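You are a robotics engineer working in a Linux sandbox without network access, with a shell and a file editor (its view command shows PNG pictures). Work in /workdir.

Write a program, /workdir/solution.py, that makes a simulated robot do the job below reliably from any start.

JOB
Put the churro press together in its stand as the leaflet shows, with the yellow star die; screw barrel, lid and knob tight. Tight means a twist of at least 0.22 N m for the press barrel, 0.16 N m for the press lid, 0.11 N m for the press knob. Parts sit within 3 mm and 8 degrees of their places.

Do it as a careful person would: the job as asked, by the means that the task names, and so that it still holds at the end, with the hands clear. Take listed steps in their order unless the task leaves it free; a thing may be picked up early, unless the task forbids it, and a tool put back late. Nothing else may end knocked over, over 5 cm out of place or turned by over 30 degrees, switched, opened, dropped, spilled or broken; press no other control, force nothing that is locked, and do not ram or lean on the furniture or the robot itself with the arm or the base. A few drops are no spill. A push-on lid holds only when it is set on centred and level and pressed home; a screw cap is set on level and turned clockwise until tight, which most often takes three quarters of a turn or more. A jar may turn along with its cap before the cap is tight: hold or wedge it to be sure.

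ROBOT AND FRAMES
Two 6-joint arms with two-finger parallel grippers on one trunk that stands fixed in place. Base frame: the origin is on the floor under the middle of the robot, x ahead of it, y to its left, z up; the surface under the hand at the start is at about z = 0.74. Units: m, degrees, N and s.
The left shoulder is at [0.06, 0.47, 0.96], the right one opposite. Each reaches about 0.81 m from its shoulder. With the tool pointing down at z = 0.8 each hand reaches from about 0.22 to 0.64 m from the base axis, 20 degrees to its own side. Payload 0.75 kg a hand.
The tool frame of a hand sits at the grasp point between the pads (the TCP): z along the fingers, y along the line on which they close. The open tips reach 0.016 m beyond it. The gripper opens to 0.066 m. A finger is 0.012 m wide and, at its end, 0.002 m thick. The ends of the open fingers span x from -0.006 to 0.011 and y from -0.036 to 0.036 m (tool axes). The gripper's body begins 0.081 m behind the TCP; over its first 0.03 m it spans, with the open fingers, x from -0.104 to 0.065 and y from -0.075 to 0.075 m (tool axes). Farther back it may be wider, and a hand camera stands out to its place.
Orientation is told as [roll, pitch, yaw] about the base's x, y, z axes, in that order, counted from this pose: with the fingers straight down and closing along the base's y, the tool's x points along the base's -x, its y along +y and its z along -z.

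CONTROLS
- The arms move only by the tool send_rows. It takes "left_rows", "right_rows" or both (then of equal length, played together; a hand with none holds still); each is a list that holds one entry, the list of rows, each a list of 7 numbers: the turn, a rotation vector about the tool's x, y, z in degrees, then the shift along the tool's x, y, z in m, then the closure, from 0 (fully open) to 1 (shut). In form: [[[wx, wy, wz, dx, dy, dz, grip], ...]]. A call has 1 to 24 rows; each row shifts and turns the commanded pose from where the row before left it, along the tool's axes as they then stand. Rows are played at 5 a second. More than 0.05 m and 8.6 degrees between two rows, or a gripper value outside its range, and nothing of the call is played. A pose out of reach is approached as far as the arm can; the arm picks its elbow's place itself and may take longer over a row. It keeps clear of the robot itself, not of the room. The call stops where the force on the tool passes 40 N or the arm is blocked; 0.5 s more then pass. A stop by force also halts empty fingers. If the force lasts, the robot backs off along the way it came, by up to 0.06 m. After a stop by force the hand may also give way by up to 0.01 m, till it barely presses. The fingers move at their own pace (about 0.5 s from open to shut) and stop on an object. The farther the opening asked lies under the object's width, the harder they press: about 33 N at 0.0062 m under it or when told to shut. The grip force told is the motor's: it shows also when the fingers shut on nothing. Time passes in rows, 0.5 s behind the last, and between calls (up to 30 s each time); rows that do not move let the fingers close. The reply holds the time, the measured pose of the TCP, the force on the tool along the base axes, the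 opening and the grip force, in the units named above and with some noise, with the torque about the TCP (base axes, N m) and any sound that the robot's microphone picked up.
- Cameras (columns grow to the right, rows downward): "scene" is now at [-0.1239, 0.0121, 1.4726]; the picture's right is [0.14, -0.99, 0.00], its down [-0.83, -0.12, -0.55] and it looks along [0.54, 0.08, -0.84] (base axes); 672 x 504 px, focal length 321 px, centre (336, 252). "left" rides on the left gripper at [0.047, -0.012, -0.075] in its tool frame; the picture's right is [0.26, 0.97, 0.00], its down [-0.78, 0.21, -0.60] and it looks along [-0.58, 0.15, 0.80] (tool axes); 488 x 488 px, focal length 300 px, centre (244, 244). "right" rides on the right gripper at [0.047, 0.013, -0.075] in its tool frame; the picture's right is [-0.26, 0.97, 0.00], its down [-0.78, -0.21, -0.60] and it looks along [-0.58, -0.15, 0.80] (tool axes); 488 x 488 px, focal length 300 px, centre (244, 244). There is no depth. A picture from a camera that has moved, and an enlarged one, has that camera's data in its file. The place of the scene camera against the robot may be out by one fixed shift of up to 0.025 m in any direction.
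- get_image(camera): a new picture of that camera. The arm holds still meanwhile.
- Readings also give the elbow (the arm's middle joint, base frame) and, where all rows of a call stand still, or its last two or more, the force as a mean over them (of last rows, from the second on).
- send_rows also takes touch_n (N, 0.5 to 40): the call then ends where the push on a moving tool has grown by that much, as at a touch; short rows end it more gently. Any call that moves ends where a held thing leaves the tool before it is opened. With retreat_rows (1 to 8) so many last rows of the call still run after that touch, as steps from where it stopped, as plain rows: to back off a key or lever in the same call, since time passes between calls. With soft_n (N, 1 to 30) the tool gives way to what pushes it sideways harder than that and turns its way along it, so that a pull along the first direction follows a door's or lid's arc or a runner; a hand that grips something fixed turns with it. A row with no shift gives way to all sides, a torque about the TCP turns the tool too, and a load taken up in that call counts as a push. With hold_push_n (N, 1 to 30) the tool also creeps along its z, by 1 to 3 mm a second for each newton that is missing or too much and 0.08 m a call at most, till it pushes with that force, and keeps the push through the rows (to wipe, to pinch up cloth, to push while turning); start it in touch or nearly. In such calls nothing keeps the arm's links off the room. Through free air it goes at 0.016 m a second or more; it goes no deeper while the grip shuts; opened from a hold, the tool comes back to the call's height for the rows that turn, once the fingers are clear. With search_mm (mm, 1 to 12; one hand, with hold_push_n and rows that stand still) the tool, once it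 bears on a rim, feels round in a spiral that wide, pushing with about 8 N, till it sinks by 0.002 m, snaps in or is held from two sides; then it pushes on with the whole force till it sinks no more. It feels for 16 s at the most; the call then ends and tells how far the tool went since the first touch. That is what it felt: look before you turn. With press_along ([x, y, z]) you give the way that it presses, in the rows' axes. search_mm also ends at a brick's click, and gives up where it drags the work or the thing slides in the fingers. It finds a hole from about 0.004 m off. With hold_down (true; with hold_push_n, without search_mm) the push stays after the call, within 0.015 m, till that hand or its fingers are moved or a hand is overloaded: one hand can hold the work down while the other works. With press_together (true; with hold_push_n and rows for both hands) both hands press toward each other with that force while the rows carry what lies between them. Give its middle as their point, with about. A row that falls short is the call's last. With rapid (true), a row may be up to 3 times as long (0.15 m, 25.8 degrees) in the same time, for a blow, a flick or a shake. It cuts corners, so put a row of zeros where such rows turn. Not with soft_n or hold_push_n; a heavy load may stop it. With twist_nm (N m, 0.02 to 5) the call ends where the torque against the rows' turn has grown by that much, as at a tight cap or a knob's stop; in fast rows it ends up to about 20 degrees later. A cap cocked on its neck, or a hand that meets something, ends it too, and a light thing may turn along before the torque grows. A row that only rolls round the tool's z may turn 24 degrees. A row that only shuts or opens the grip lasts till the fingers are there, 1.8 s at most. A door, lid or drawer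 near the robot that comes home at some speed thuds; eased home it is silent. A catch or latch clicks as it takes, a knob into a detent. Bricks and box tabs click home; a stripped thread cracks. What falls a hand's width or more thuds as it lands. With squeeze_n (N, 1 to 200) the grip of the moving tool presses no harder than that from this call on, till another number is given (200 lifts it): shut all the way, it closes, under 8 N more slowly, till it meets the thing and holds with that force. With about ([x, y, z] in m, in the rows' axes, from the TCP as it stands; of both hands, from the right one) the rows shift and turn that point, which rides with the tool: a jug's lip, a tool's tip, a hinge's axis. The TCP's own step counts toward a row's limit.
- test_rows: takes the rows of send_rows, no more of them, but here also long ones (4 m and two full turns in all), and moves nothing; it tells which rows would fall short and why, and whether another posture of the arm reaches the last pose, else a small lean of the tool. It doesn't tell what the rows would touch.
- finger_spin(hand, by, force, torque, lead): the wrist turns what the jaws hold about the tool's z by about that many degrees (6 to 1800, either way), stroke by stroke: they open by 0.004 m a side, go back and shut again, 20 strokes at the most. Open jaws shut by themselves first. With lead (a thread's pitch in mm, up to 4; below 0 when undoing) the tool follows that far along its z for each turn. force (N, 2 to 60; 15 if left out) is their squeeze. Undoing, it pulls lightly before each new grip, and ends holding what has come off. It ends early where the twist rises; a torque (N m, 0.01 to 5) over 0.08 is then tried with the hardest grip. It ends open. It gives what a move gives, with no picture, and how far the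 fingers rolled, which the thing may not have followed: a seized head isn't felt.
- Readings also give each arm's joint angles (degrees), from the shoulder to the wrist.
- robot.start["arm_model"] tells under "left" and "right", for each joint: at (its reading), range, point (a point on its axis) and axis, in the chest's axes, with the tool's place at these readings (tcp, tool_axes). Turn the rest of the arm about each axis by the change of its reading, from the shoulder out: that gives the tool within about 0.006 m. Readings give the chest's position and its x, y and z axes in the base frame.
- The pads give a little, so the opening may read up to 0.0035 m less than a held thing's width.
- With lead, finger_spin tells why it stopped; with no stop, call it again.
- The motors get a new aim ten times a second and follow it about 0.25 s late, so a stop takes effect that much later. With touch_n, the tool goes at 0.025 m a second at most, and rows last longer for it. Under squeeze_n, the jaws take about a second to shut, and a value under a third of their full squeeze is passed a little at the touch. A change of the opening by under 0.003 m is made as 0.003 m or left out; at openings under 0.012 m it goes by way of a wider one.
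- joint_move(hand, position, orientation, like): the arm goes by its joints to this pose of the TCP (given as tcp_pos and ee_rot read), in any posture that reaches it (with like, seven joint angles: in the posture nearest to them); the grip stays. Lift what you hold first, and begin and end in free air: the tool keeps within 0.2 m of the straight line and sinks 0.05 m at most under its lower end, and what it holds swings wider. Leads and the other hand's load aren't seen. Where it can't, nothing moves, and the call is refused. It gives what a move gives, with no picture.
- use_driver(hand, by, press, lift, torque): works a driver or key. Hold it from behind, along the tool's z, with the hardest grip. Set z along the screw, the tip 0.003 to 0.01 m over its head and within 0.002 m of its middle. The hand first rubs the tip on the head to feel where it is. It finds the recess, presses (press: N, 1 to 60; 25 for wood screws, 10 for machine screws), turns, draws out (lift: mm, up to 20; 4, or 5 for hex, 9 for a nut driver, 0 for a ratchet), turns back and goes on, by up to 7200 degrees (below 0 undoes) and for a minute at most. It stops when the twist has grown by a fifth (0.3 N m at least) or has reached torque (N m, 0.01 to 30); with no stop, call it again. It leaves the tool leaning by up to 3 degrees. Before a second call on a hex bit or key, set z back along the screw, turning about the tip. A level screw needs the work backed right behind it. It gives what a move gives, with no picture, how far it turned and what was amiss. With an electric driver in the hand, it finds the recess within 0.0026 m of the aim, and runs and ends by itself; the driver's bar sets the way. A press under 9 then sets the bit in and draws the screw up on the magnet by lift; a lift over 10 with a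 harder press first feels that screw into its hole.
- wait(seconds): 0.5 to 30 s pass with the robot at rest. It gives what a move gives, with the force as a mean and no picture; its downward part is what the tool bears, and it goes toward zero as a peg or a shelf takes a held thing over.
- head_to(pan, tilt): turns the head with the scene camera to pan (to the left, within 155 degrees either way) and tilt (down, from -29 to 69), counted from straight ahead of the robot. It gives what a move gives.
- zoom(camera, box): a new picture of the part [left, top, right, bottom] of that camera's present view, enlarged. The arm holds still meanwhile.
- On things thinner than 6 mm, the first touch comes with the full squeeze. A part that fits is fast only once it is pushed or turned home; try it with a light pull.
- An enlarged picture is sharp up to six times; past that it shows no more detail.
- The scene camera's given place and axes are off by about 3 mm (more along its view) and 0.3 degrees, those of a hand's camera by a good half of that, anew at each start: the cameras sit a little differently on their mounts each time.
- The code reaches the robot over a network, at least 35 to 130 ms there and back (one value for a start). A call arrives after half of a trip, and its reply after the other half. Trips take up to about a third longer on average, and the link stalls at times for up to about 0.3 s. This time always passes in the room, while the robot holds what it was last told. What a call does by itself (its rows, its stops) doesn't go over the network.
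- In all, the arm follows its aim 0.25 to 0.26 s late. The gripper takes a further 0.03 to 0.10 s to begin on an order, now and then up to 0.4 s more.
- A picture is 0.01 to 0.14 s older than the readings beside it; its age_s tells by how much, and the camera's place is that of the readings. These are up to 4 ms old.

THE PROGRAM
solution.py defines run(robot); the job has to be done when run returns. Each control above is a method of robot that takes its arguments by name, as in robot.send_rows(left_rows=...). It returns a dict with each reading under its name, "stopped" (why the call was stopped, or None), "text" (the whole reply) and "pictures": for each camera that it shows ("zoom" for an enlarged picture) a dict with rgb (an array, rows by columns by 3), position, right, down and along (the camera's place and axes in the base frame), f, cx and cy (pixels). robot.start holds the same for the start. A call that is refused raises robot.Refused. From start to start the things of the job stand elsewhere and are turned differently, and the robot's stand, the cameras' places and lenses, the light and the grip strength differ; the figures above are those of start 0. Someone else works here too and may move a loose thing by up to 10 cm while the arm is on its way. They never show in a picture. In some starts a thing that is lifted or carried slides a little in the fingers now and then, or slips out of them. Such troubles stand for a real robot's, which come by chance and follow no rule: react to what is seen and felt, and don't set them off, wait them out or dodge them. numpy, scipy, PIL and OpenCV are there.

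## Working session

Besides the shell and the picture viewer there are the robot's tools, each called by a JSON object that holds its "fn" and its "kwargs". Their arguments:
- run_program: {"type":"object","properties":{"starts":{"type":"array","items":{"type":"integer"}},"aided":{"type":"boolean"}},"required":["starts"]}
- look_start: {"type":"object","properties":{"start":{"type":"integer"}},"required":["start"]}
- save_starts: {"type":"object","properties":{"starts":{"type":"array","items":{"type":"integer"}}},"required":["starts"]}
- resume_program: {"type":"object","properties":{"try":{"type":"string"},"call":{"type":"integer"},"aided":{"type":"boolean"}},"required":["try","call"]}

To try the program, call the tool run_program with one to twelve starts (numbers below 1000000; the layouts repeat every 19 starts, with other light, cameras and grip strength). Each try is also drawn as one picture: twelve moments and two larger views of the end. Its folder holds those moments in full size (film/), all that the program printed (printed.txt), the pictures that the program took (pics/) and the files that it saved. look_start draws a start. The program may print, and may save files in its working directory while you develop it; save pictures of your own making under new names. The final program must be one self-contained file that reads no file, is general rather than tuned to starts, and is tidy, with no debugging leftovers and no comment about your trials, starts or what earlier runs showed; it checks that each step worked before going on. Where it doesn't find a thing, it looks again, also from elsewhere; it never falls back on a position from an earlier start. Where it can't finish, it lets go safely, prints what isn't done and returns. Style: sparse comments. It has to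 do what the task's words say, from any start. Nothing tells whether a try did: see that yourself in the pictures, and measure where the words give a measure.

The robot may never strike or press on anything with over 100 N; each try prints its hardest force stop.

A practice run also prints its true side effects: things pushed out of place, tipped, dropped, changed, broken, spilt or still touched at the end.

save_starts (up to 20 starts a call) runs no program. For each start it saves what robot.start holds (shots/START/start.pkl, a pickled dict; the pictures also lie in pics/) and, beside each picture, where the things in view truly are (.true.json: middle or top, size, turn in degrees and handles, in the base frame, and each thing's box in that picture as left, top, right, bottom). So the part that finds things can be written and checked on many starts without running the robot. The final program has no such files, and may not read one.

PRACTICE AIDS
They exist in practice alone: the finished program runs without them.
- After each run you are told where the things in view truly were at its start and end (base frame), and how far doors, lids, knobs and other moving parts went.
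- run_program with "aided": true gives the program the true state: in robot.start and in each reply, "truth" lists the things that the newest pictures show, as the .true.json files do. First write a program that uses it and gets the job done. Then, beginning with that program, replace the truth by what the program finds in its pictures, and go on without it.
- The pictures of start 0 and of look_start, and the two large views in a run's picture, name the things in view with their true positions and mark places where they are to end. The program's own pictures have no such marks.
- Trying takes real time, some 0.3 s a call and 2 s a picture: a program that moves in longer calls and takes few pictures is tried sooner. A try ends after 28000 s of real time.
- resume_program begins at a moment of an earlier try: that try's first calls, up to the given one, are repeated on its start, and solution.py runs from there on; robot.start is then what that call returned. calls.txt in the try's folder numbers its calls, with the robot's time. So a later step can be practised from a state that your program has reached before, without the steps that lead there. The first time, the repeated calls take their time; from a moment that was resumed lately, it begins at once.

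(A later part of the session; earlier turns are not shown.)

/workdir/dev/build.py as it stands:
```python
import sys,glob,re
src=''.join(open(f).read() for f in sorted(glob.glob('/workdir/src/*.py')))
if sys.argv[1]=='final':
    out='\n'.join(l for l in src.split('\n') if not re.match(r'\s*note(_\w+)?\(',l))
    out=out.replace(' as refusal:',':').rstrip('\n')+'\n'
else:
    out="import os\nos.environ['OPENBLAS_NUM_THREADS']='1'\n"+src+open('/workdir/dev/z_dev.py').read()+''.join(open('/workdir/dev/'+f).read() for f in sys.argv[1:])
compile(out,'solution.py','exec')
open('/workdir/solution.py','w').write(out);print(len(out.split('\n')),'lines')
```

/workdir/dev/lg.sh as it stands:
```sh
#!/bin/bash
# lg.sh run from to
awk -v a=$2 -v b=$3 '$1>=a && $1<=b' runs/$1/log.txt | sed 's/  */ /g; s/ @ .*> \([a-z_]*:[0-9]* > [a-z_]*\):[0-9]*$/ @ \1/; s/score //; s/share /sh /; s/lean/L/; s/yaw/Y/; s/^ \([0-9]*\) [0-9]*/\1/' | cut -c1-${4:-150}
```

```bash
cd /workdir && cat src/g_eyes.py src/i_plan.py
```

```text
# ----------------------------------------------------------------- looking

# How far, in mm and degrees, a thing may have shifted unseen.
PLAY = {'hand': ([3, 0.6, 3], [1, 6, 1]), 'stand': ([1, 1, 2], [1.5, 1.5, 8]), 'flat': ([5, 5, 0.1], [0.05, 0.05, 6]),
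        'loose': (4, 6)}
LANDMARKS = ('stand', 'ring', 'die', 'green die', 'white die', 'lid', 'bar')


class Eyes:
    def __init__(self, robot, world):
        self.robot, self.world, self.ground = robot, world, None
        self.focal = {camera: data['f'] for camera, data in robot.start['pictures'].items()}
        self.sightings, self.vain = dict.fromkeys(SIDE, 0), dict.fromkeys(LOOKS, 0)

    def face_table(self):
        self.robot.head_to(pan=5, tilt=52)
        self.robot.wait(seconds=0.5)
        data = self.robot.get_image(camera='scene')['pictures']['scene']
        R = Rotation.from_matrix(np.stack([data['right'], data['down'], data['along']], 1)).as_matrix()
        self.world.unknown('scene', pose(R, data['position']), covariance(12, 0.35))

    def zoom(self, camera, low, high):
        return self.robot.zoom(camera=camera, box=np.r_[low, high].round(2).tolist())['pictures']['zoom']

    def mosaic(self, camera):
        """A wide picture pieced together from enlarged ones."""
        corner, factor, columns = ((84, 120), 4, 3) if camera == 'scene' else ((0, 0), 2, 2)
        size = FRAME[camera] / factor
        tiles = [[self.zoom(camera, corner + size * (i, j), corner + size * (i + 1, j + 1)) for i in range(columns)]
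                 for j in range(2)]
        return Picture(dict(tiles[0][0], rgb=np.vstack([np.hstack([tile['rgb'] for tile in row]) for row in tiles])))

    def close_up(self, camera, points, margin):
        """A picture enlarged round points of the room; None where they are out of view."""
        P, frame, f = apply(inv(self.world.pose(camera)), points), FRAME[camera], self.focal[camera]
        P = P[P[:, 2] > 0.02]
        low = ((P[:, :2] - margin) / P[:, 2:] * f + frame / 2).min(0, initial=9e9).clip(0, frame)
        high = ((P[:, :2] + margin) / P[:, 2:] * f + frame / 2).max(0, initial=0).clip(0, frame)
        if (high - low).min() < 5:
            return None
        half = frame / 2 * np.clip(((high - low) / frame).max(), 1 / 6, 1)
        if half[0] > 0.45 * frame[0]:
            return Picture(self.robot.get_image(camera=camera)['pictures'][camera])
        middle = np.clip((low + high) / 2, half, frame - half)
        return Picture(self.zoom(camera, middle - half, middle + half))

    def variants(self, name, cov):
        """The moves, in its own axes, that a thing may have made unseen."""
        holder = self.world.holder[name]
        if holder in SIDE:
            pad = inv(self.world.local(name)) @ pose(p=PAD)
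            swings = [*map(ry, np.radians(range(-60, 61, 5))), *map(rx, np.radians([-15, -8, 8, 15]))]
            slides = [pose(p=self.world.pose(name)[2, :3] * z * MM) for z in (3, -3, -6, -10)]
            return [pad @ pose(R) @ inv(pad) for R in swings] + slides
        if holder and name == 'bar':
            return [pose(rz(a)) for a in np.radians(range(0, 180, 6))]
        if holder and name == 'piston':
            upright = inv(self.world.local(name)) @ levelled(self.world.local(name))
            return [upright @ pose(rot(axis * DEG)) for axis in (0 * UP, *circle(2.5, 0) / MM, *circle(5, 0) / MM)]
        if holder:
            cocked = [pose(rot(np.cross(UP, unit(edge)) * tilt * DEG), edge) @ pose(p=-edge)
                      for edge in circle(SHAPES[name].radius / MM, 0) for tilt in (10, 20) if name not in THREADS]
            return [pose(p=UP * z * MM) for z in (-6, -3, 3, 6)] + cocked * (name not in TALL)
        spread, axes = np.linalg.eigh(cov[:3, :3])
        return [pose(p=axes[:, 2] * k * max(np.sqrt(spread[2]), 2 * MM)) for k in (-3, -2, -1, 1, 2, 3)]

    def check(self, name, camera, reach=0.006, picture=None):
        """Tells whether a thing is within reach of where it should be (None if hidden), and learns from it."""
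        world, shape, holder = self.world, SHAPES[name], self.world.holder[name]
        (T, cov), hidden = world.expect(camera, name), world.screen(camera, [name])
        edges = shape.outline(inv(T)[:3, 3])[0]
        edges = edges[~hidden(apply(T, edges))]
        reach += 2 * np.sqrt(np.trace(cov[:3, :3]))
        picture = len(edges) > 20 and (picture or self.close_up(camera, apply(world.pose(name), edges), reach))
        if not picture:
            note('  hidden', name, camera)
            return None
        mm, degrees = PLAY['hand' if holder in SIDE else holder or ('flat' if name in HEAVY else 'loose')]
        doubt, play = 2 * cov + covariance(0.6, 0.3), covariance(mm, degrees, world.local(name)[:3, :3])
        pixels = int(min(min(reach, 0.02) * picture.f / norm(apply(T, edges)).mean(), 160))
        fit = picture.fit(shape, T, hidden, doubt)
        if fit.score < 0.88 or world.surprise(camera, name, fit) > 20:
            slid = picture.slide(shape, T, hidden, pixels)
            for share in (0.1, 1):
                other = picture.fit(shape, slid, hidden, doubt + share * play)
                fit = other if other.score > fit.score + 0.03 else fit
        if fit.score < 0.72 and name not in ROUGH:
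            others = [picture.fit(shape, picture.slide(shape, T @ move, hidden, pixels), hidden, doubt + 0.2 * play)
                      for move in self.variants(name, cov)]
            other = max(others, key=lambda other: other.score * min(other.share, fit.share) ** 0.5)
            note('   variants %.2f -> %.2f share %.2f' % (fit.score, other.score, other.share))
            fit = other if other.score > max(fit.score + 0.08, 0.66) else fit
        note_fit(world, picture, camera, name, T, fit, hidden)
        if fit.score < LOOKS[name].score:
            return None if fit.share < 0.3 else False
        if world.surprise(camera, name, fit) > (25 if holder in SIDE and name in TALL else 50):
            if holder:
                world.put(name, world.pose(camera) @ fit.T, mm, degrees, holder)
            else:
                world.lay(name, world.pose(camera) @ fit.T)
        world.learn(camera, name, fit)
        return True

    def sees(self, name, *cameras, reach=0.006):
        """Looks with each of the cameras."""
        return any([self.check(name, camera, reach) for camera in cameras])

    def seated(self, name):
        """Tells whether a part that was lost sits in the press."""
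        world, seat = self.world, SEATS[name]
        world.put(name, shifted(world.pose('stand'), UP * seat.rest), [1, 1, 3], [1.5, 1.5, 5], 'stand')
        if not (self.check(name, 'scene', 0.01) and norm(world.local(name)[:2, 3]) < 0.004
                and abs(world.local(name)[2, 3] - seat.rest - 0.003) < 0.006):
            world.forget(name)
        return name in world.holder

    def lose(self, name):
        """Notes where a thing was sought in vain, lest something that only looks like it mislead again."""
        self.vain[name] += distances(self.world, [name], 0.01) < 0.01
        self.world.forget(name)

    def find(self, name, camera, picture):
        if camera == 'scene':
            area = self.ground.open & (self.vain[name] < 2)
        else:
            area = self.ground.open | self.ground.open.any(0) & (GRID[..., 0] < 0.25)
        fit = search(picture, self.world, camera, name, area)
        if fit:
            self.world.lay(name, self.world.pose(camera) @ fit.T)
            self.world.learn(camera, name, fit)
        note('FIND', name, camera, fit and '%.2f %s' % (fit.score, where(self.world.pose(name))), truth(name))
        return bool(fit)

    def survey(self):
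        """Looks over the whole table: forgets the things that have gone and seeks all that are missing."""
        if 'scene' not in self.world.slot:
            self.face_table()
        world, picture = self.world, self.mosaic('scene')
        for name in world.loose():
            if self.check(name, 'scene', 0.004, picture) is False:
                world.forget(name)
        for group in (HEAVY, [name for name in LOOKS if name not in HEAVY]):
            self.ground = Ground(picture, world)
            for name in group:
                if not (name in world.holder or name in world.offered and self.seated(name)):
                    self.find(name, 'scene', picture)
        self.ground = Ground(picture, world)
        world.keep_out = world.keep_out or self.ground.bulks
        note_survey(world, picture)

    def viewpoints(self, arm, point, distances, room):
        """Random postures from which the arm's camera looks at a point."""
        random, mount, poses = arm.random, MOUNT[arm.hand], []
        for _ in range(200):
            R = rot(np.r_[random.uniform(-0.7, 0.7, 2), 0]) @ rz(random.uniform(-np.pi, np.pi)) @ DOWN
            ahead = unit(np.r_[random.uniform(-0.15, 0.15, 2), 1]) * random.uniform(*distances)
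            ray = rot([0, 0.3, 0]) @ mount[:3, :3] @ ahead
            poses.append(pose(R, point - R @ (mount[:3, 3] + ray)))
        q = self.world.joints(arm.hand, np.array(poses))
        return q[(leeway(q) > 0.05) & (q[:, 2] > 50 * DEG) & (arm.clearance(q) > room)]

    def calibrate(self, arm):
        """Looks at things from the postures that tell most about how the arm differs from its readings."""
        world, floor = self.world, covariance(0.25, 0.25)
        views = [(name, q) for name in LANDMARKS if name in world.holder and self.sightings[arm.hand] < 10
                 for q in self.viewpoints(arm, world.pose(name)[:3, 3], (0.17, 0.27), 0.045)[:40]]

        def worth(view):
            cov = world.expect(arm.hand, *view)[1][:5, :5]
            gain = np.linalg.slogdet(np.eye(5) + np.linalg.solve(floor[:5, :5], cov))[1]
            return gain - 0.4 * abs(view[1] - arm.q).max()

        while views and self.sightings[arm.hand] < 10:
            name, q = views.pop(int(np.argmax([worth(view) for view in views])))
            arm.travel(q, 0.04)
            if self.check(name, arm.hand):
                self.sightings[arm.hand] += 1
            elif self.check(name, 'scene') is False:
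                raise Trouble(f'the {name} is not where it was')

    def hunt(self, arms, name):
        """Seeks a thing with the hands' cameras, from high up, first where the head sees least."""
        world = self.world
        unseen = self.ground.open * (0.1 + covered(world, 'scene', TRAYS)) * (GRID[..., 0] < 0.62)
        if name in world.slot:
            unseen = unseen + (norm(GRID - world.pose(name)[:3, 3] * [1, 1, 0] - UP * TABLE) < 0.1)
        for _ in range(10):
            point = GRID.reshape(-1, 3)[ndimage.uniform_filter(unseen, int(0.2 / CELL)).argmax()]
            unseen = unseen * (norm(GRID - point) > 0.13)
            arm, idle = sorted(arms, key=lambda arm: -SIDE[arm.hand] * point[1])
            idle.park()
            q = self.viewpoints(arm, point, (0.32, 0.42), 0.045)
            T = world.tool(arm.hand, q) @ MOUNT[arm.hand]
            steep = unit(T[:, :3, 3] - point - [0.1, 0, 0])[:, 2] * (T[:, 2, 3] > TABLE + 0.33)
            if steep.any():
                arm.travel(q[steep.argmax()], 0.04)
                if self.find(name, arm.hand, self.mosaic(arm.hand)):
                    return
        raise Trouble(f'the {name} is nowhere to be seen')


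# ---------------------------------------------------------------- planning

PAD = UP * 0.012
GAPE = 0.018
HEXAGONS = ('stand', 'ring')
Grip = namedtuple('Grip', 'T tilt width force back')
Seat = namedtuple('Seat', 'onto over entry release rest short tilt')
Thread = namedtuple('Thread', 'pitch twist push')


def grips(name, height, width, tilts, force=60, aside=0, along=0, back=45, cant=0):
    """Tool poses in a part's frame, with the fingertips down to height, leaning about the closing axis."""
    found = []
    for tilt in np.radians(sorted({*tilts, *(-t for t in tilts)})):
        pad = MM * np.array([along, 0, height + 6.5 * abs(np.sin(tilt)) + 4 * np.cos(tilt)])
        T = pose(rz(30 * DEG * (name in HEXAGONS)), pad) @ pose(rx(cant * DEG) @ ry(tilt) @ DOWN, [0, aside * MM, 0]) @ pose(p=-PAD)
        body = hand_balls(0)[hand_balls(0)[:, 3] > 0]
        if name == 'stand' or (SHAPES[name].distance(apply(T, body[:, :3])) > body[:, 3] + 0.004).all():
            found.append(Grip(T, abs(tilt) + 3 * abs(cant * DEG), width * MM, force, back * MM))
    return found


ASTRAY = (68, 90, 112, 135)
GRIPS = {
    'stand': [grip for aside in (33, -33) for grip in grips('stand', 41.5, 11, (0, 15, 30, 40, 50), aside=aside)],
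    'ring': grips('ring', 13.3, 51, (0, 15, 30, 45), 25) + grips('ring', 8, 51, ASTRAY, 25),
    'die': grips('die', 13.5, 40.8, (0, 15, 30), 20) + grips('die', 7.7, 40.8, (45, *ASTRAY), 20),
    'seal': grips('seal', 1.2, 2.9, (0, 15, 30), 8, 18.9),
    'barrel': grips('barrel', 117.5, 47.1, (0,)) + grips('barrel', 92, 42.9, (20, 30), back=65)
    + grips('barrel', 60, 42.9, (45, 60, 75, 90, 105, 120, 135), back=75),
    'piston': grips('piston', 136, 10.6, (0, 15, 30, 45, 60), back=80) + grips('piston', 95, 10.6, (45, 60, 75, 90)),
    'lid': grips('lid', 1.8, 55.8, (0, 15, 30, 40)) + grips('lid', 2.5, 55.8, ASTRAY),
    'bar': [grip for along in (20, -20, 45, -45) for height, tilts, cant in
            ((2.5, (0, 15, 30, 40), 0), (7, (0,), 15), (7, (0,), -15))
            for grip in grips('bar', height, 21.8, tilts, 30, along=along, cant=cant)]
    + [grip for along in (0, 45, -45) for grip in grips('bar', 2.7, 15.5, (0, 15, 30, 45), 30, -7, along, cant=90)],
    'knob': grips('knob', 12.5, 29.7, (0, 15, 30, 45)) + grips('knob', 13.5, 29.7, ASTRAY),
}

# The tilt at which a part is laid on its side, half way through turning it over.
SIDEWAYS = {'ring': 90, 'die': 82, 'lid': 90, 'knob': 88, 'barrel': 90, 'piston': 94, 'bar': 45}

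# Heights of each part's foot above the table, by how much it may stop short, and how far the hand may lean.
SEATS = {name: Seat(onto, *np.multiply(heights, MM), tilt * DEG) for name, onto, *heights, tilt in [
    ('ring', 'stand', 50.6, 50.6, 39.8, 39.8, 2.5, 20),
    ('die', 'ring', 63.6, 53.9, 50.4, 33.6, 2.5, 20),
    ('seal', 'ring', 63.6, 63.6, 62.4, 51.9, 2.5, 20),
    ('barrel', 'ring', 63.6, 63.6, 63.5, 56, 5, 1),
    ('piston', 'barrel', 186, 186, 61, 52, 10, 80),
    ('lid', 'piston', 248, 213, 185.5, 178, 5, 1),
    ('bar', 'piston', 248, 248, 222.3, 222.3, 2.5, 50),
    ('knob', 'piston', 248, 248, 244, 238, 5, 1)]}

# The twist is what makes it tight, with a margin. The push on the knob keeps the piston from turning along.
THREADS = {'barrel': Thread(2.5 * MM, 0.35, 0), 'lid': Thread(2.5 * MM, 0.28, 0), 'knob': Thread(MM, 0.15, 14)}


def turns(name):
    step = 60 if name in HEXAGONS else SYMMETRY.get(name, 15)
    return np.array([pose(rz(a)) for a in np.radians(np.arange(0, 360, step))])


def backed(T, distance):
    return T @ pose(p=[0, 0, -distance])


def strain(q):
    """How awkward postures are."""
    reach, fold = np.maximum(75 * DEG - q[..., 2], 0) / (25 * DEG), np.maximum(35 * DEG - q[..., 4], 0) / (20 * DEG)
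    cost = reach ** 2 + 0.3 * reach ** 6 + fold ** 2 + 0.2 * q[..., 3] ** 2 + 0.03 * q[..., 5] ** 2
    return np.where(leeway(q) > 0.02, cost, np.inf)


def easiest(arm, options, skip, width, extra=0.0):
    """The cost and the index of the best of several sequences of tool poses."""
    q = arm.world.joints(arm.hand, options)
    cost = strain(q).max(1) + extra + np.where(np.ptp(q, axis=1).max(1) < 1.5, 0, np.inf)
    ok = np.isfinite(cost)
    if ok.any():
        room = arm.clearance(q[ok], skip, min(width + GAPE, OPENING)).min(1)
        cost[ok] += np.where(room > -MM, (np.maximum(0.008 - room, 0) / 0.004) ** 2 - 10 * room + 0.5, np.inf)
    return cost.min(), cost.argmin()


def take(arm, name, grip, T):
    """The cost of gripping a part that is at T, and the tool's pose in the part's frame."""
    G = turns(name) @ grip.T
    cost, best = easiest(arm, np.stack([backed(T @ G, 0.007), backed(T @ G, grip.back)], 1), [name], grip.width)
    return cost + 0.5 * grip.tilt ** 2, G[best]


def lookout(hand, name, T):
    """Where the tool waits above a seat: far enough aside that a part over the pin does not hide it."""
    aside = T[..., :3, :3] @ [-0.015, 0.035 * SIDE[hand], 0] * [1, 1, 0] * (SEATS[name].onto == 'piston')
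    T = T.copy()
    T[..., :3, 3] += aside + UP * (SEATS[name].over + 0.022)
    return T


def fit_in(arm, name, inside, width):
    """The cost of bringing a part that sits in the hand like this to its seat, and its turn in the stand."""
    seat, stand = SEATS[name], arm.world.pose('stand')
    options = turns('any' if name == 'bar' else name)
    T = stand @ options @ inv(inside)
    extra = 2.0 * (abs(options[:, 1, 0]) > 0.01) if name == 'bar' else 0.0
    if name in THREADS:
        extra = 0.5 * abs(arm.world.joints(arm.hand, pose(p=UP * seat.entry) @ T)[:, 5] + 2.5)
    poses = [lookout(arm.hand, name, T), *(pose(p=UP * z) @ T for z in (seat.over + 0.02, seat.release + 0.008))]
    cost, best = easiest(arm, np.stack(poses, 1), [name, 'piston'], width, extra)
    return cost, options[best]


def plan(arms, ground, name):
    """Which arm takes a part, with which grip, and on which spot it is set down to be gripped anew, if at all."""
    world, ways = arms[0].world, [(arm, grip) for arm in arms for grip in GRIPS[name]]
    first = np.array([take(arm, name, grip, world.pose(name))[0] + arm.failures[id(grip)] ** 3 for arm, grip in ways])
    last = np.array([fit_in(arm, name, inv(grip.T), grip.width)[0] + 3 * (grip.tilt / SEATS[name].tilt) ** 2
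                     if grip.tilt < SEATS[name].tilt else np.inf for arm, grip in ways])
    spots, there, onward = [None], np.zeros((0, len(ways))), last[None]
    for tilt, detour in (0, 5), (SIDEWAYS.get(name, 0), 50):
        if (first + onward).min() > first.min() + last.min() + detour:
            more = free_spots(world, ground, name, tilt * DEG)
            there = np.vstack([there, *([take(arm, name, grip, spot)[0] for arm, grip in ways] for spot in more)])
            spots += more
            for _ in range(3):
                # A bar that is set down aslant falls flat, from where it can go on.
                rest = (there + onward.min(0)).min(1, keepdims=True, initial=30 if name == 'bar' else np.inf)
                onward = np.vstack([last, there + 4 + rest])
    spot, best = np.unravel_index((first + onward).argmin(), onward.shape)
    note('PLAN', name, ways[best][0].hand, 'tilt %.0f cost %.1f (direct %.1f, first %.1f last %.1f)' % (ways[best][1].tilt / DEG, (first + onward).min(), (first + last).min(), first.min(), last.min()), spot and where(spots[spot]))
    if not np.isfinite(first[best] + onward[spot, best]):
        raise Trouble(f'no arm can bring the {name}')
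    return *ways[best], spots[spot]


def stretch(P):
    """How far points are from the left and from the right shoulder."""
    return np.array([norm(P[..., :2] - SHOULDER[hand][:2, 3]) for hand in SIDE])


def free_spots(world, ground, name, tilt):
    """Poses in which a part can rest at this tilt on the table or a tray, where both arms reach best."""
    others, rest = [other for other in world.loose() if other not in (name, *TRAYS)], resting(name, tilt)
    on_tray = distances(world, set(TRAYS) & set(world.holder), 0.002) < 0
    room = np.minimum(ground.room - 0.006, distances(world, others, 0.01) - 0.015)
    cost = np.where((room > min(SHAPES[name].radius, 0.025)) & (ground.inset > 0.05), stretch(GRID).max(0), np.inf)
    yaws, spots = np.radians(range(0, 360, 45) if tilt else range(0, SYMMETRY.get(name, 1), 30)), []
    while np.isfinite(cost.min()) and len(spots) < 20 + 8 * len(yaws):
        cell = np.unravel_index(cost.argmin(), cost.shape)
        cost[norm(GRID - GRID[cell]) < 0.035] = np.inf
        options = [pose(rz(yaw), GRID[cell] + UP * 0.006 * on_tray[cell]) @ rest for yaw in yaws]
        spots += [T for T in options if room[cells(apply(T, SHAPES[name].skin()))].min() > -CELL]
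    return spots


def work_spot(world, ground):
    """The move that slides the stand, clear of the rest, to where a hand can work on top of the press."""
    S = world.pose('stand')
    others = distances(world, [name for name in world.loose() if name != 'stand'], 0.008)
    plate = (abs(np.stack(np.mgrid[-32:33, -32:33], -1) * CELL @ S[:2, :2]) < 0.07).all(-1).astype(np.uint8)
    room = cv2.erode(others.astype(np.float32), plate)
    spots = GRID[(ground.inset > 0.06) & (room > 0.004) & (norm(GRID - S[:3, 3]) < 0.35)]
    way = S[:3, 3] + np.linspace(0, 1, 30)[:, None, None] * (spots - S[:3, 3])
    room = room[cells(way)]
    spots = np.vstack([S[:3, 3], spots[(room >= np.minimum(room[:, :1], 0.004) - MM).all(1)]])
    moves = spots - S[:3, 3]
    return moves[(np.maximum(stretch(spots).min(0), 0.43) + 0.05 * norm(moves) + 0.015 * moves.any(1)).argmin()]


def towing(arms, move):
    """The arm, the grip and the tool's pose on the stand that suit a move best, and how much of the move they make."""
    S, ways = arms[0].world.pose('stand'), []
    for arm, grip, length in product(arms, GRIPS['stand'], (1, 0.12, 0.07)):
        G, leg = turns('stand') @ grip.T, unit(move) * min(length, norm(move))
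        askew = 1 - unit((S @ G @ [*PAD, 1] - S[:, 3])[:, :2]) @ unit(move[:2])
        # In an outstretched arm the joints' friction reads as a large force.
        reach = np.maximum(85 * DEG - arm.world.joints(arm.hand, S @ G)[:, 2], 0) / (10 * DEG)
        poses = np.stack([S @ G, backed(S @ G, grip.back), shifted(S, leg) @ G], 1)
        cost, best = easiest(arm, poses, ['stand'], grip.width, 3 * askew + reach ** 2 + grip.tilt ** 2)
        ways.append((cost + 4 * norm(move - leg) ** 0.5 + arm.failures[id(grip)] ** 3, arm, grip, G[best], leg))
    cost, *way = min(ways, key=lambda way: way[0])
    note('TOW', way[0].hand, 'tilt %.0f cost %.1f' % (way[1].tilt / DEG, cost), move / MM, '%.0f' % (norm(way[3]) / MM), np.degrees(way[0].world.joints(way[0].hand, S @ way[2])).round())
    if not np.isfinite(cost):
        raise Trouble('no arm can move the stand')
    return way
```

```bash
cd /workdir && cat src/d_vision.py src/dd_find.py && cat dev/lib.py dev/x13.py dev/x14.py
```

```text
# ---------------------------------------------------------------- pictures

FRAME = {'scene': np.array([672, 504]), 'left': np.array([488, 488]), 'right': np.array([488, 488])}
FINGER_FACES = np.unique(ConvexHull(FINGER).equations.round(6), axis=0)
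Fit = namedtuple('Fit', 'T info score share blur')

# Ranges of hue, saturation and brightness, the last against the bright parts of the picture.
COLOURS = {'red': ((-15, 20), (0.35, 1), (0.08, 9)), 'yellow': ((36, 60), (0.62, 1), (0.25, 9)),
           'green': ((90, 150), (0.34, 1), (0.1, 9)), 'blue': ((195, 250), (0.2, 1), (0.05, 9)),
           'white': ((-60, 300), (0, 0.36), (0.6, 9)), 'dark': ((-60, 300), (0, 0.45), (0, 0.52)),
           'steel': ((-60, 60), (0, 0.48), (0, 9)), 'wood': ((26, 46), (0.4, 0.74), (0.3, 9)),
           'pale green': ((55, 140), (0.1, 0.38), (0.35, 9))}


def fingers_hide(P, eye, opening):
    """Which points the fingers hide from eye, all in the tool's frame."""
    hidden = np.zeros(len(P), bool)
    for side in (1, -1):
        A, B = (X * [1, side, 1] - [0, opening / 2, 0] for X in (P, eye))
        rate = (B - A) @ FINGER_FACES[:, :3].T + 1e-12
        t = (1.5 * MM - FINGER_FACES[:, 3] - A @ FINGER_FACES[:, :3].T) / rate
        hidden |= np.where(rate < 0, t, 0).max(1).clip(0) < np.where(rate > 0, t, 1).min(1).clip(None, 1)
    return hidden


def balls_hide(P, eye, centres, radii):
    rays, C = unit(P - eye), centres - eye
    along = np.clip(rays @ C.T, 0, norm(P - eye)[:, None])
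    return (C * C).sum(1) + along * (along - 2 * rays @ C.T) < radii ** 2


def direction_bins(normals):
    return np.round(heading(normals.T) / np.pi * 12).astype(int) % 12


class Picture:
    """A picture with its edges. Poses and points are in the camera's frame."""

    def __init__(self, data):
        self.rgb = np.asarray(data['rgb'], np.uint8)
        self.f, self.centre = data['f'], np.array([data['cx'], data['cy']]) - 0.5
        self.size, self.masks = np.array(self.rgb.shape[1::-1]), {}
        r, g, b = cv2.split(cv2.GaussianBlur(np.sqrt(self.rgb.astype(np.float32) / 255 + 0.02), (0, 0), 0.9))
        tones = cv2.merge([(r + g + b) / 3, r - g, 0.4 * (r + g) - 0.8 * b])
        self.gx, self.gy = cv2.Sobel(tones, -1, 1, 0) / 8, cv2.Sobel(tones, -1, 0, 1) / 8

    def pixels(self, P):
        return self.centre + self.f * P[..., :2] / np.maximum(P[..., 2:], 1e-3)

    def inside(self, uv, border=3):
        return ((uv > border) & (uv < self.size - 1 - border)).all(-1)

    def index(self, P):
        uv = np.clip(self.pixels(P) + 0.5, 0, self.size - 1).astype(int)
        return uv[..., 1], uv[..., 0]

    @cached_property
    def hsv(self):
        h, s, v = cv2.split(cv2.cvtColor(cv2.blur(self.rgb, (3, 3)).astype(np.float32) / 255, cv2.COLOR_RGB2HSV))
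        return cv2.merge([((h + 60) % 360 - 60) * (s > 0.14), s, v / max(np.percentile(v[::4, ::4], 85), 0.55)])

    def coloured(self, colour, P):
        if colour not in self.masks:
            self.masks[colour] = cv2.inRange(self.hsv, *zip(*COLOURS[colour])) > 0
        return self.masks[colour][self.index(P)]

    @cached_property
    def edge_maps(self):
        """Blurred edge strength in twelve directions."""
        xx, xy, yy = ((a * b).sum(-1) for a, b in ((self.gx, self.gx), (self.gx, self.gy), (self.gy, self.gy)))
        maps = []
        for k in range(12):
            c, s = math.cos(k * math.pi / 12), math.sin(k * math.pi / 12)
            across = np.maximum(xx * c * c + 2 * xy * c * s + yy * s * s, 0)
            e = np.maximum(np.sqrt(across) - 1.5 * np.sqrt(np.maximum(xx + yy - across, 0)) - 0.002, 0)
            maps.append(cv2.GaussianBlur(cv2.dilate(e / (e + 0.012), np.ones((5, 5))), (0, 0), 2.5))
        return np.array(maps)

    def outline(self, shape, T, hidden):
        """Visible edge points, their pixels and normals, and their share of the whole outline."""
        P, along = shape.outline(inv(T)[:3, 3])
        Q = apply(T, P)
        uv = self.pixels(Q)
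        normals = unit(self.pixels(Q + 1e-4 * along @ T[:3, :3].T) - uv)[:, ::-1] * [1, -1]
        ok = self.inside(uv) & ~hidden(Q)
        return P[ok], uv[ok], normals[ok], ok.sum() / max(len(ok), 1)

    def slide(self, shape, T, hidden, reach):
        """Moves a pose across the picture, by reach pixels at most, to where its outline fits best."""
        P, uv, normals, _ = self.outline(shape, T, hidden)
        if len(P) < 12:
            return T
        maps = np.pad(self.edge_maps, ((0, 0), (reach, reach), (reach, reach)))
        bins = direction_bins(normals)
        votes = sum(maps[k, v:v + 2 * reach + 1, u:u + 2 * reach + 1] for (u, v), k in zip(uv.round().astype(int), bins))
        v, u = np.unravel_index(votes.argmax(), votes.shape)
        return shifted(T, np.array([u - reach, v - reach, 0]) * apply(T, P)[:, 2].mean() / self.f)

    def nearest_edges(self, uv, normals, reach):
        """How far along its normal each point finds an edge, and how surely."""
        s = np.arange(-reach - 0.5, reach + 0.6, 0.5)
        line = (uv[:, None] + normals[:, None] * s[None, :, None]).astype(np.float32)
        gx, gy = (cv2.remap(g, line, None, cv2.INTER_CUBIC) for g in (self.gx, self.gy))
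        nx, ny = normals[:, None, :1], normals[:, None, 1:]
        E = np.maximum(norm(gx * nx + gy * ny) - norm(gx * ny - gy * nx), 0)
        mid = E[:, 1:-1]
        peaks = ((mid >= E[:, :-2]) & (mid > E[:, 2:])) * mid / (mid + 0.03) * np.exp(-(s[1:-1] / reach) ** 2)
        j = peaks.argmax(1) + 1
        a, b, c = (E[np.arange(len(j)), j + k] for k in (-1, 0, 1))
        away = s[j] + 0.25 * np.clip((a - c) / np.minimum(a - 2 * b + c, -1e-9), -1, 1)
        return away, (peaks.max(1) > 0) * b * b / (b * b + 0.007 ** 2)

    def fit(self, shape, T, hidden, doubt, reaches=(12, 8, 6, 4, 3, 2, 2)):
        """Pulls a pose, of covariance doubt, onto the edges near its outline."""
        first, stiffness = T, np.linalg.inv(doubt)
        for reach in reaches:
            P, uv, normals, share = self.outline(shape, T, hidden)
            if len(P) < 16:
                return Fit(T, np.zeros((6, 6)), 0.0, 0.0, MM)
            away, sure = self.nearest_edges(uv, normals, reach)
            Q = apply(T, P)
            g = np.c_[normals, -(normals * Q[:, :2]).sum(1) / Q[:, 2]] * (self.f / Q[:, 2:]) @ T[:3, :3]
            J = np.c_[g, np.cross(P, g)]
            noise = np.hypot(0.35, 0.08 * MM * self.f / Q[:, 2].mean())
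            pull, d = stiffness @ offset(T, first), np.zeros(6)
            for _ in range(4):
                w = sure / (1 + ((away - J @ d) / (0.3 * reach + 0.1)) ** 2) ** 2 * min(1, 30 / len(P)) / noise ** 2
                info = (J.T * w) @ J
                d = np.linalg.solve(info + stiffness, (J.T * w) @ away + pull)
            T = nudged(T, d)
        score = (sure * (abs(away - J @ d) < 2.5 * noise + 0.2)).mean()
        return Fit(T, info, score, share, noise * Q[:, 2].mean() / self.f / shape.size)


# ----------------------------------------------------------------- finding

Look = namedtuple('Look', 'colour points tilts score')
CELL = 0.0035
GRID = np.stack(np.meshgrid(np.arange(0.16, 0.95, CELL), np.arange(-0.75, 0.9, CELL), [TABLE], indexing='ij'), -1)[:, :, 0]


def circle(radius, z):
    return MM * np.c_[unit(polygon(8, 1))[[0, 4, 2, 6, 1, 5, 3, 7]] * radius, np.ones(8) * z]


# Each thing's colour, points that show it, the tilts at which it may rest, and the least score of a true fit.
LOOKS = {
    'stand': Look('dark', circle(64, 24), (0,), 0.6),
    'tray': Look('pale green', circle((115, 85), 6), (0,), 0.5),
    'second tray': Look('pale green', circle((115, 85), 6), (0,), 0.5),
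    'piston': Look('white', circle(12, 14), (0, 94, 85), 0.55),
    'barrel': Look('steel', circle(8, np.linspace(45, 105, 8)), (0, 90, 180, 78, 102), 0.55),
    'ring': Look('red', circle(23, 18), (0, 180, 90, 20), 0.6),
    'lid': Look('red', circle(19, 9), (0, 20, 180, 155, 90), 0.55),
    'die': Look('yellow', circle(15, 16), (0, 42, 20, 180), 0.6),
    'seal': Look('blue', circle(18.9, 2), (0, 20), 0.55),
    'bar': Look('wood', circle((55, 4), 12), (0, 90), 0.6),
    'green die': Look('green', circle(15, 16), (0,), 0.65),
    'white die': Look('white', circle(15, 16), (0,), 0.7),
    'knob': Look('dark', circle(10, 21), (0, 70, 95, 180), 0.55),
    'piston holder': Look('wood', circle(20, 8), (0,), 0.65),
    'die holder': Look('wood', circle(13.5, 10), (0,), 0.75),
}


def cells(P):
    return tuple(np.clip(np.round((P - GRID[0, 0])[..., :2] / CELL).astype(int), 0, np.subtract(GRID.shape[:2], 1)).T)


def disc(radius):
    return cv2.getStructuringElement(cv2.MORPH_ELLIPSE, (2 * round(radius / CELL) + 1,) * 2)


def blobs(mask):
    """The convex outlines of a map's patches, largest first, as rows and columns."""
    outlines = cv2.findContours(mask.astype(np.uint8), cv2.RETR_EXTERNAL, cv2.CHAIN_APPROX_SIMPLE)[0]
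    outlines = sorted(outlines, key=cv2.contourArea, reverse=True)
    return [cv2.approxPolyDP(cv2.convexHull(outline, clockwise=True), 1, True)[:, 0, ::-1] for outline in outlines]


def covered(world, camera, skip, height=0.0):
    """A map of what the robot and the known things hide from a camera."""
    coarse = GRID[1::3, 1::3] + UP * height
    mask = world.screen(camera, skip)(apply(inv(world.pose(camera)), coarse.reshape(-1, 3)))
    return cv2.resize(mask.reshape(coarse.shape[:2]).astype(np.float32), GRID.shape[1::-1]) > 0.5


def distances(world, names, height):
    """A map of how far it is, up to 20 cm, to the nearest of some things."""
    least = np.full(GRID.shape[:2], 0.2)
    for name in names:
        T, shape = world.pose(name), SHAPES[name]
        near = norm(GRID - apply(T, shape.middle)) < shape.size + 0.2
        least[near] = np.minimum(least[near], shape.distance(apply(inv(T), GRID[near] + UP * height)))
    return least


class Ground:
    """Maps of the table from a picture of the scene: how far inside it and how far from anything a point is."""

    def __init__(self, picture, world):
        P = apply(inv(world.pose('scene')), GRID)
        seen, hsv = picture.inside(picture.pixels(P)), picture.hsv[picture.index(P)]
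        sample = hsv[seen & picture.coloured('wood', P) & (abs(GRID[..., 1]) < 0.45)]
        if len(sample) < 1000:
            raise Trouble('the table is not in view')
        wood = seen & (abs(hsv - np.median(sample, 0)) < [3.5, 0.08, 0.4]).all(-1)
        top = (wood | (distances(world, set(TRAYS) & set(world.holder), 0.002) < 0.004)).astype(np.uint8)
        whole = cv2.morphologyEx(cv2.morphologyEx(top, cv2.MORPH_OPEN, disc(0.01)), cv2.MORPH_CLOSE, disc(0.02))
        table = cv2.fillConvexPoly(0 * top, blobs(whole)[0][:, ::-1].copy(), 1)
        self.inset = ndimage.distance_transform_edt(table) * CELL
        known = covered(world, 'scene', TRAYS)
        smooth = picture.edge_maps.max(0)[picture.index(P)] < 0.45
        self.room = ndimage.distance_transform_edt(table & top & smooth & ~known) * CELL
        bulky = cv2.morphologyEx(table & ~top & ~known, cv2.MORPH_OPEN, disc(0.04))
        self.open = (ndimage.maximum_filter1d(table, int(0.12 / CELL), 0) > 0) & (GRID[..., 0] < 0.75)
        self.bulks = []
        for corners in blobs(bulky) if set(HEAVY) <= set(world.holder) else []:
            section = GRID[tuple(corners.T)]
            middle = section.mean(0)
            self.bulks.append((Shape().solid((section - middle)[:, :2] / MM, 0, 260), pose(p=middle)))
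            self.open &= outside(section[:, :2], GRID.reshape(-1, 3)).reshape(seen.shape) > 0.01


def resting(name, tilt):
    """The pose of a thing that lies at this tilt with its middle over the origin."""
    T = pose(rx(tilt)) @ pose(rz(30 * DEG * (name == 'ring')), -SHAPES[name].middle)
    return shifted(T, -UP * apply(T, SHAPES[name].skin())[:, 2].min())


def likely_poses(picture, C, name, tilt, spots, blind):
    """Poses in the room at which a thing's colour and edges show best to a camera at C."""
    shape, look, M, found, tilted = SHAPES[name], LOOKS[name], inv(C), [], resting(name, tilt)
    size = norm(apply(tilted, shape.skin())[:, :2]).max()
    for yaw in np.arange(0, DEG * (360 if tilt else SYMMETRY.get(name, 1)), min(1.5 * CELL / size, 20 * DEG)):
        rest = pose(rz(yaw), UP * 0.007 * (name not in HEAVY)) @ tilted
        left, misses = spots, -4 * blind
        for point in apply(rest, look.points):
            misses = misses + ~picture.coloured(look.colour, apply(M, left + point))
            left, misses = left[misses < 3], misses[misses < 3]
        cells = left[:, :2] // (0.03 + 2 * size) @ [1, 100]
        for cell in np.unique(cells):
            here = left[cells == cell]
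            P, _, normals, _ = picture.outline(shape, M @ shifted(rest, here.mean(0)), lambda Q: Q[:, 2] < 0.02)
            if len(P) > 20:
                few = np.linspace(0, len(P) - 1, 40).astype(int)
                rows, columns = picture.index((here @ M[:3, :3].T)[:, None] + apply(M @ rest, P[few]))
                votes = picture.edge_maps[direction_bins(normals[few]), rows, columns].mean(1)
                found.append((votes.max(), shifted(rest, here[votes.argmax()])))
    best = []
    for _, T in sorted(found, key=lambda entry: -entry[0]):
        if len(best) < 8 and all(norm(apply(T, look.points) - apply(B, look.points)).max() > 0.012 for B in best):
            best.append(T)
    return best


def shows_colour(picture, name, T, hidden):
    P = apply(T, LOOKS[name].points)
    P = P[picture.inside(picture.pixels(P)) & ~hidden(P)]
    return picture.coloured(LOOKS[name].colour, P).sum() >= len(P) / 2


def search(picture, world, camera, name, area):
    """The best fit of a thing anywhere in an area of the table, or None."""
    C, hidden, shape = world.pose(camera), world.screen(camera, [name]), world.laden(name)
    area = area & picture.inside(picture.pixels(apply(inv(C), GRID))) & ~covered(world, camera, HEAVY, 0.035)
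    others, stand = {other for other in world.loose() if (other in TRAYS) == (name in TRAYS)}, {'stand'}
    area &= np.minimum(distances(world, others - stand, 0.012), distances(world, others & stand, 0.04)) > 0.01
    spots = GRID[area] + np.outer(distances(world, others & stand, 0.012)[area] < 0, UP * 0.021)
    blind = covered(world, camera, HEAVY)[area] * (name not in HEAVY)
    doubt = ([4, 4, 1 if name in TRAYS else 15], [0.3, 0.3, 3]) if name in HEAVY else (5, 3)
    fits = [(LOOKS[name].score, None)]

    def attempt(T):
        fit = picture.fit(shape, inv(C) @ T, hidden, covariance(*doubt, T[:3, :3]), (7, 5, 4, 3, 2, 2))
        worth = fit.score * fit.share ** 0.25 - (lean(T) > 0.2) * (0.02 if shape.size > 0.05 else 0.12)
        note_candidate(name, lean(T), C, fit, worth)
        if worth > fits[-1][0] and shows_colour(picture, name, fit.T, hidden):
            fits.append((worth, fit))

    for tilt in np.radians(LOOKS[name].tilts):
        for T in likely_poses(picture, C, name, tilt, spots, blind) if fits[-1][0] < 0.76 else []:
            attempt(T)
    if name == 'barrel' and len(fits) > 1:
        T = C @ fits[-1][1].T
        for end_for_end in (pose(), pose(rx(np.pi), 2 * shape.middle)):
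            for step in circle(3, 0):
                attempt(shifted(T @ end_for_end, step))
    return fits[-1][1]


import glob,sys,os
sys.path.insert(0,'/workdir/dev')
from mont import mont
for f in sorted(glob.glob('/workdir/src/*.py'))+['/workdir/dev/z_dev.py']: exec(compile(open(f).read(),f,'exec'))
DEV.log=sys.stdout
import types
_m=types.ModuleType('<run_path>');_m.__dict__.update(globals());sys.modules['<run_path>']=_m
def load_mosaic(s):
    n,tr,(w,m)=pickle.load(open(f'/workdir/runs/015_start{s}/cp_mosaic.pkl','rb'));return tr,w,m
def load_pic(run,n):
    a=[c[0] for c in load_calls('/workdir/runs/'+run) if c[1] in('zoom','get_image')]
    b=sorted({int(os.path.basename(f).split('_')[0]) for f in glob.glob(f'/workdir/runs/{run}/pics/*.png')})
    f=glob.glob(f'/workdir/runs/{run}/pics/{b[a.index(n)-len(a)]:03d}_*.json')[0];d=json.load(open(f));d['rgb']=cv2.imread(f[:-4]+'png')[...,::-1].copy();return d
def run_mosaic(run,last):
    t=[load_pic(run,n) for n in range(last-5,last+1)]
    return Picture(dict(t[0],rgb=np.vstack([np.hstack([x['rgb'] for x in t[i:i+3]]) for i in(0,3)])))
def load_job(run,tag,n=None):
    j=pickle.load(open(f'/workdir/runs/{run}/cp_{tag}.pkl','rb'))[2]
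    for o in (j,j.world,j.eyes,j.eyes.ground,*j.arms,*j.world.sights): o.__class__=globals()[type(o).__name__]
    if n: j.world.read([c[3] for c in load_calls('/workdir/runs/'+run) if c[0]<=n and 'left_tcp_pos' in c[3]][-1])
    return j
real_run,real_persist=run,Job.persist
def persist(self,step,*a):
    note('STEP',step.__name__,*a,'cpu %.0f'%time.process_time());real_persist(self,step,*a);checkpoint('_'.join([step.__name__,*a]),self)
Job.persist=persist
def run(robot):
    try: real_run(Spy(robot))
    except Exception: note(traceback.format_exc());print(traceback.format_exc()[-400:])
    note('END cpu %.0f'%time.process_time())
RNG=np.random.default_rng(start_number())
DROPS=set(RNG.choice(list(SEATS),2,replace=False,p=np.array([1,2.5,1,3,2,2,2,2])/15.5))
real_travel=Arm.travel
def travel(self,*a):
    name=self.world.held(self.hand)
    if name in DROPS:
        DROPS.remove(name);DEV.drop=RNG.uniform(.15,1);DEV.gape=max(0,1-(self.opening+.008)/OPENING);note('DROP',name,'%.2f'%DEV.drop)
    real_travel(self,*a)
Arm.travel=travel
def revive(robot,run,tag,world=None):
    fake_module();n,DEV.truth,job=pickle.load(open(f'/workdir/runs/{run}/cp_{tag}.pkl','rb'))
    w=pickle.load(open(f'/workdir/runs/{run}/{world}.pkl','rb'))[0] if world else job.world
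    for o in (job,job.eyes,*job.arms): o.robot,o.world=robot,w
    w.read(robot.start)
    for a in job.arms: a.reply,a.aim,a.lost=robot.start,a.q,True
    return job
def run(robot):
    robot=Spy(robot);s=start_number()
    try:
        if s==129:
            job=revive(robot,'031_start129','mount_ring','bad_0244')
            try: job.inspect(job.arms[0],'die')
            except Trouble as t: note_trouble(t)
            job.eyes.check('die','scene');job.recover();job.eyes.check('die','scene');job.world.forget('die');job.eyes.seated('die');job.world.forget('die')
            job.eyes.hunt(job.arms,'die');note('HOLDER',job.world.holder['die'],job.sits('die',.003))
        else:
            job=revive(robot,'031_start%d'%s,'mount_lid')
            for n in('bar','knob'): job.persist(job.mount,n)
            job.persist(job.square_bar);job.recover()
    except Exception: note(traceback.format_exc());print(traceback.format_exc()[-400:])
    note('END')
```

```bash
cd /workdir && python3 dev/build.py final && wc solution.py && ls runs/036_start146 && dev/lg.sh 036_start146 985 1020 190 | grep -v "lower\|line up"
```

```text
1919 lines
 1918 11849 93327 solution.py
bad_0110.pkl
bad_0572.pkl
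bad_0843.pkl
bad_0916.pkl
bad_1013.pkl
bad_1014.pkl
bad_1033.pkl
bad_1103.pkl
bad_1146.pkl
bad_1154.pkl
bad_1155.pkl
bad_1156.pkl
bad_1164.pkl
bad_1165.pkl
bad_1173.pkl
bad_1174.pkl
calls.pkl
calls.txt
cp_mount_bar.pkl
cp_mount_barrel.pkl
cp_mount_die.pkl
cp_mount_lid.pkl
cp_mount_piston.pkl
cp_mount_ring.pkl
cp_mount_seal.pkl
cp_prepare.pkl
cp_recover.pkl
film
film.png
fit
log.txt
pics
printed.txt
solution.py
985 see piston left 0.89 sh 0.15 chi 0.2 [ 0.21 -0.20 0.13 0.10 -0.05 -0.00] (371.5 172.3 792.1 L 0.2 Y 177)
986 see knob scene 1.00 sh 0.26 chi 7.1 [ 0.34 0.10 0.01 -0.06 -2.06 -0.00] (334.7 179.4 1009.4 L 1.7 Y -153)
987 see knob left 0.90 sh 0.70 chi 0.6 [ 0.05 -0.19 0.33 0.07 0.25 0.00] (334.5 179.1 1009.7 L 0.1 Y -153)
987 in hand knob 28.1 (3.2 -0.3 -27.8 L 1.9 Y 105) TRUE@987 [0.333, 0.179, 1.023] y154 t0
1003 1427 SUNK knob left -0.2 (-0.1 1.5 243.8 L 0.5 Y 30)
1006 1431 see bar scene 0.91 sh 0.66 chi 888.4 [ 5.68 1.99 4.88 0.42 0.23 -1.38] (377.0 173.3 966.6 L 0.3 Y 175)
1007 1431 variants 0.59 -> 0.69 sh 0.67
1007 1431 see bar left 0.69 sh 0.67 chi 80053.5 [ 2.06 -0.38 -2.33 -2.03 2.57 92.37] (379.0 173.0 964.3 L 3.1 Y -93)
1007 1431 CAUGHT False (-7.7 -0.6 224.3 L 3.2 Y 90) TRUE@1007 [0.372, 0.172, 0.979] y-5 t1
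1010 1442 travel left [ -44. 8. 85. -5. 87. -148.] miss [ 0.33 0.46 -0.13 0.43 -0.15 0.03]
1011 1442 see stand scene 0.94 sh 0.53 chi 0.2 [-0.06 0.05 0.11 0.09 -0.06 0.01] (371.3 172.8 740.1 L 0.1 Y 177)
1012 1442 variants 0.68 -> 0.68 sh 0.18
1012 1442 see stand left 0.68 sh 0.18 chi 2.0 [-0.09 -0.50 -0.11 0.01 0.06 -0.02] (371.2 172.3 739.9 L 0.1 Y 177)
1013 1442 variants 0.20 -> 0.53 sh 0.08
1013 1442 see piston scene 0.20 sh 0.15 chi 56.8 [-6.80 6.11 -4.77 -0.40 -0.15 -0.00] (364.5 178.9 787.2 L 0.4 Y 177)
1014 1442 variants 0.36 -> 0.55 sh 0.07
1014 1442 see piston left 0.36 sh 0.14 chi 17.4 [ 5.20 -1.68 -2.83 0.01 -0.02 -0.00] (376.5 171.1 789.2 L 0.0 Y 177)
1014 1442 TROUBLE the piston is not where it was @ mount:1876 > insert:1708
1015 1453 STOP left stopped in row 24 (left hand): the held thing left the tool; the commanded pose is now the measured one left joints allow a turn about the tool's z of: [250.0, -90.0] | s
1016 1454 regained [0. 0.81 0.35 0. 0. 0. ]
1016 1454 TROUBLE the left arm was stopped @ follow:990 > play
```

```bash
cd /workdir && dev/lg.sh 036_start136 520 610 190 | grep -v "lower\|line up"
```

```text
520 see barrel scene 0.88 sh 0.67 chi 0.3 [-0.32 -0.04 0.10 -0.03 0.01 -0.00] (277.8 -54.2 796.5 L 0.0 Y 128)
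521 see barrel right 0.93 sh 0.46 chi 2.3 [ 0.16 -0.44 -0.33 0.02 0.04 0.00] (278.2 -54.6 796.0 L 0.1 Y 128)
522 see piston right 0.86 sh 0.64 chi 27.5 [ 2.61 0.60 -2.71 0.13 0.52 -0.00] (277.2 -55.1 940.6 L 0.9 Y 56)
523 see piston scene 0.84 sh 0.66 chi 11.2 [-1.12 0.84 -0.40 -0.48 -0.17 -0.02] (276.1 -54.2 940.2 L 1.0 Y 56)
523 in hand piston 9.9 (-35.5 -0.0 -154.5 L 15.2 Y 0) TRUE@523 [0.286, -0.05, 1.035] y44 t1
567 SUNK piston left 1.9 (-2.3 -4.6 62.9 L 3.3 Y -119)
572 see piston right 0.80 sh 0.43 chi 34.0 [ 1.65 0.65 11.10 0.95 -0.82 0.00] (279.5 -53.6 803.1 L 1.3 Y 57)
573 see piston scene 0.84 sh 0.42 chi 6.4 [ 2.50 -0.21 2.57 0.35 -0.38 0.01] (280.7 -54.8 798.9 L 0.2 Y 57)
573 SITS piston (-0.6 0.2 57.4 L 0.5 Y -119) TRUE@573 [0.285, -0.051, 0.899] y46 t0
573 TROUBLE the piston does not sit right @ mount:1882 > inspect:1778
576 travel right [ -5. -22. 109. -0. 93. -5.] miss [-0.27 -0.21 0.69 -0.11 -0.38 -0.08]
582 see stand scene 0.94 sh 0.55 chi 0.0 [-0.07 0.06 0.17 0.03 0.00 0.01] (277.7 -54.2 740.2 L 0.0 Y 176)
582 see tray scene 0.81 sh 1.00 chi 0.5 [-2.05 -0.23 1.86 0.22 -0.63 0.01] (378.9 226.7 741.9 L 0.7 Y 90)
582 see second tray scene 0.85 sh 0.98 chi 0.4 [-0.38 -0.67 1.01 0.17 -0.62 0.24] (378.9 -258.6 741.0 L 0.6 Y 91)
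582 see lid scene 0.93 sh 0.99 chi 0.0 [-0.10 0.07 0.17 -0.01 -0.03 -0.00] (283.0 -420.4 740.2 L 0.2 Y -0)
582 see bar scene 0.87 sh 1.00 chi 0.0 [-0.01 -0.00 0.05 0.01 -0.03 0.03] (329.7 -218.4 746.5 L 0.3 Y 90)
582 see green die scene 0.95 sh 1.00 chi 0.1 [ 0.78 0.29 -1.24 0.08 -0.09 0.00] (338.9 147.9 744.2 L 0.3 Y -0)
582 see white die scene 0.97 sh 1.00 chi 22.3 [-0.71 0.42 -0.07 0.04 -0.20 0.00] (337.5 307.4 748.9 L 0.3 Y 0)
582 see knob scene 0.85 sh 1.00 chi 0.1 [ 1.21 -0.89 -1.41 -0.05 -0.13 0.00] (477.6 -434.2 731.2 L 2.0 Y 0)
582 see piston holder scene 0.73 sh 1.00 chi 0.1 [ 2.13 -1.96 -2.64 0.12 0.67 0.00] (432.3 -343.6 743.7 L 0.8 Y 0)
582 see die holder scene 0.95 sh 1.00 chi 0.0 [-1.03 -0.49 1.73 0.17 -0.72 0.00] (332.6 226.1 751.1 L 0.8 Y -0)
583 see piston scene 0.84 sh 0.42 chi 1.1 [ 0.26 0.10 1.27 0.12 -0.05 -0.00] (278.6 -54.4 798.7 L 0.5 Y 57)
584 see ring scene 0.85 sh 0.35 chi 60.4 [-0.58 0.26 0.09 0.12 -0.15 -2.69] (277.7 -54.2 780.1 L 0.2 Y -127)
584 PLAN piston right tilt 15 cost 0.9 (direct 0.9, first 0.4 last 0.5) 0
586 travel right [62. 7. 88. 1. 68. 5.] miss [ 0.06 0.09 0.5 -0.01 -0.15 0.52]
587 see piston right 0.81 sh 0.43 chi 5.8 [-0.42 -0.27 3.36 0.04 -0.62 -0.00] (278.0 -54.7 801.1 L 0.2 Y 57)
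587 PICK piston (278.3 -54.4 799.5 L 0.2 Y 57) TRUE@587 [0.285, -0.051, 0.899] y46 t0
599 CLOSED piston 10.2 19.9 [-0.91 -0.16 0.96 0.12 0.14 0.12]
601 see piston scene 0.77 sh 0.15 chi 2.5 [-0.30 1.17 0.09 0.33 -1.35 -0.02] (278.5 -53.6 832.9 L 1.0 Y 57)
601 in hand piston 10.2 (-36.2 0.7 -147.8 L 14.5 Y 0) TRUE@601 [0.286, -0.051, 0.932] y45 t0
602 travel right [63. 13. 67. -0. 84. 6.] miss [-0. 0.71 0.37 -0.08 -0.03 0.16]
603 see stand scene 0.95 sh 0.55 chi 0.2 [ 0.00 -0.08 -0.04 -0.07 -0.00 -0.02] (277.8 -54.3 740.0 L 0.1 Y 176)
604 see stand right 0.95 sh 0.09 chi 2.3 [ 0.11 -0.61 0.00 -0.01 -0.01 -0.05] (277.9 -54.8 740.0 L 0.0 Y 176)
605 variants 0.03 -> 0.09 sh 0.78
605 see barrel scene 0.03 sh 0.68 chi 0.1 [-0.02 -0.08 0.03 0.04 0.00 0.00] (278.0 -54.3 796.3 L 0.1 Y 128)
606 variants 0.13 -> 0.15 sh 0.57
606 see barrel right 0.13 sh 0.54 chi 96.5 [ 3.43 1.15 4.08 0.00 0.16 0.00] (281.5 -53.1 800.4 L 0.2 Y 128)
606 TROUBLE the barrel is not where it was @ mount:1876 > insert:1708
608 travel right [ 44. 10. 101. 2. 50. -3.] miss [ 0.21 -1.05 -0.41 0.17 -0.75 -0.4 ]
609 see piston right 0.79 sh 0.60 chi 400.4 [-5.19 -7.70 6.49 -2.68 1.66 -0.01] (381.5 -160.5 798.9 L 1.1 Y 46)
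610 see piston scene 0.81 sh 0.64 chi 4.5 [-0.53 0.06 0.44 -0.71 0.10 -0.01] (381.0 -160.4 799.3 L 1.8 Y 46)
```

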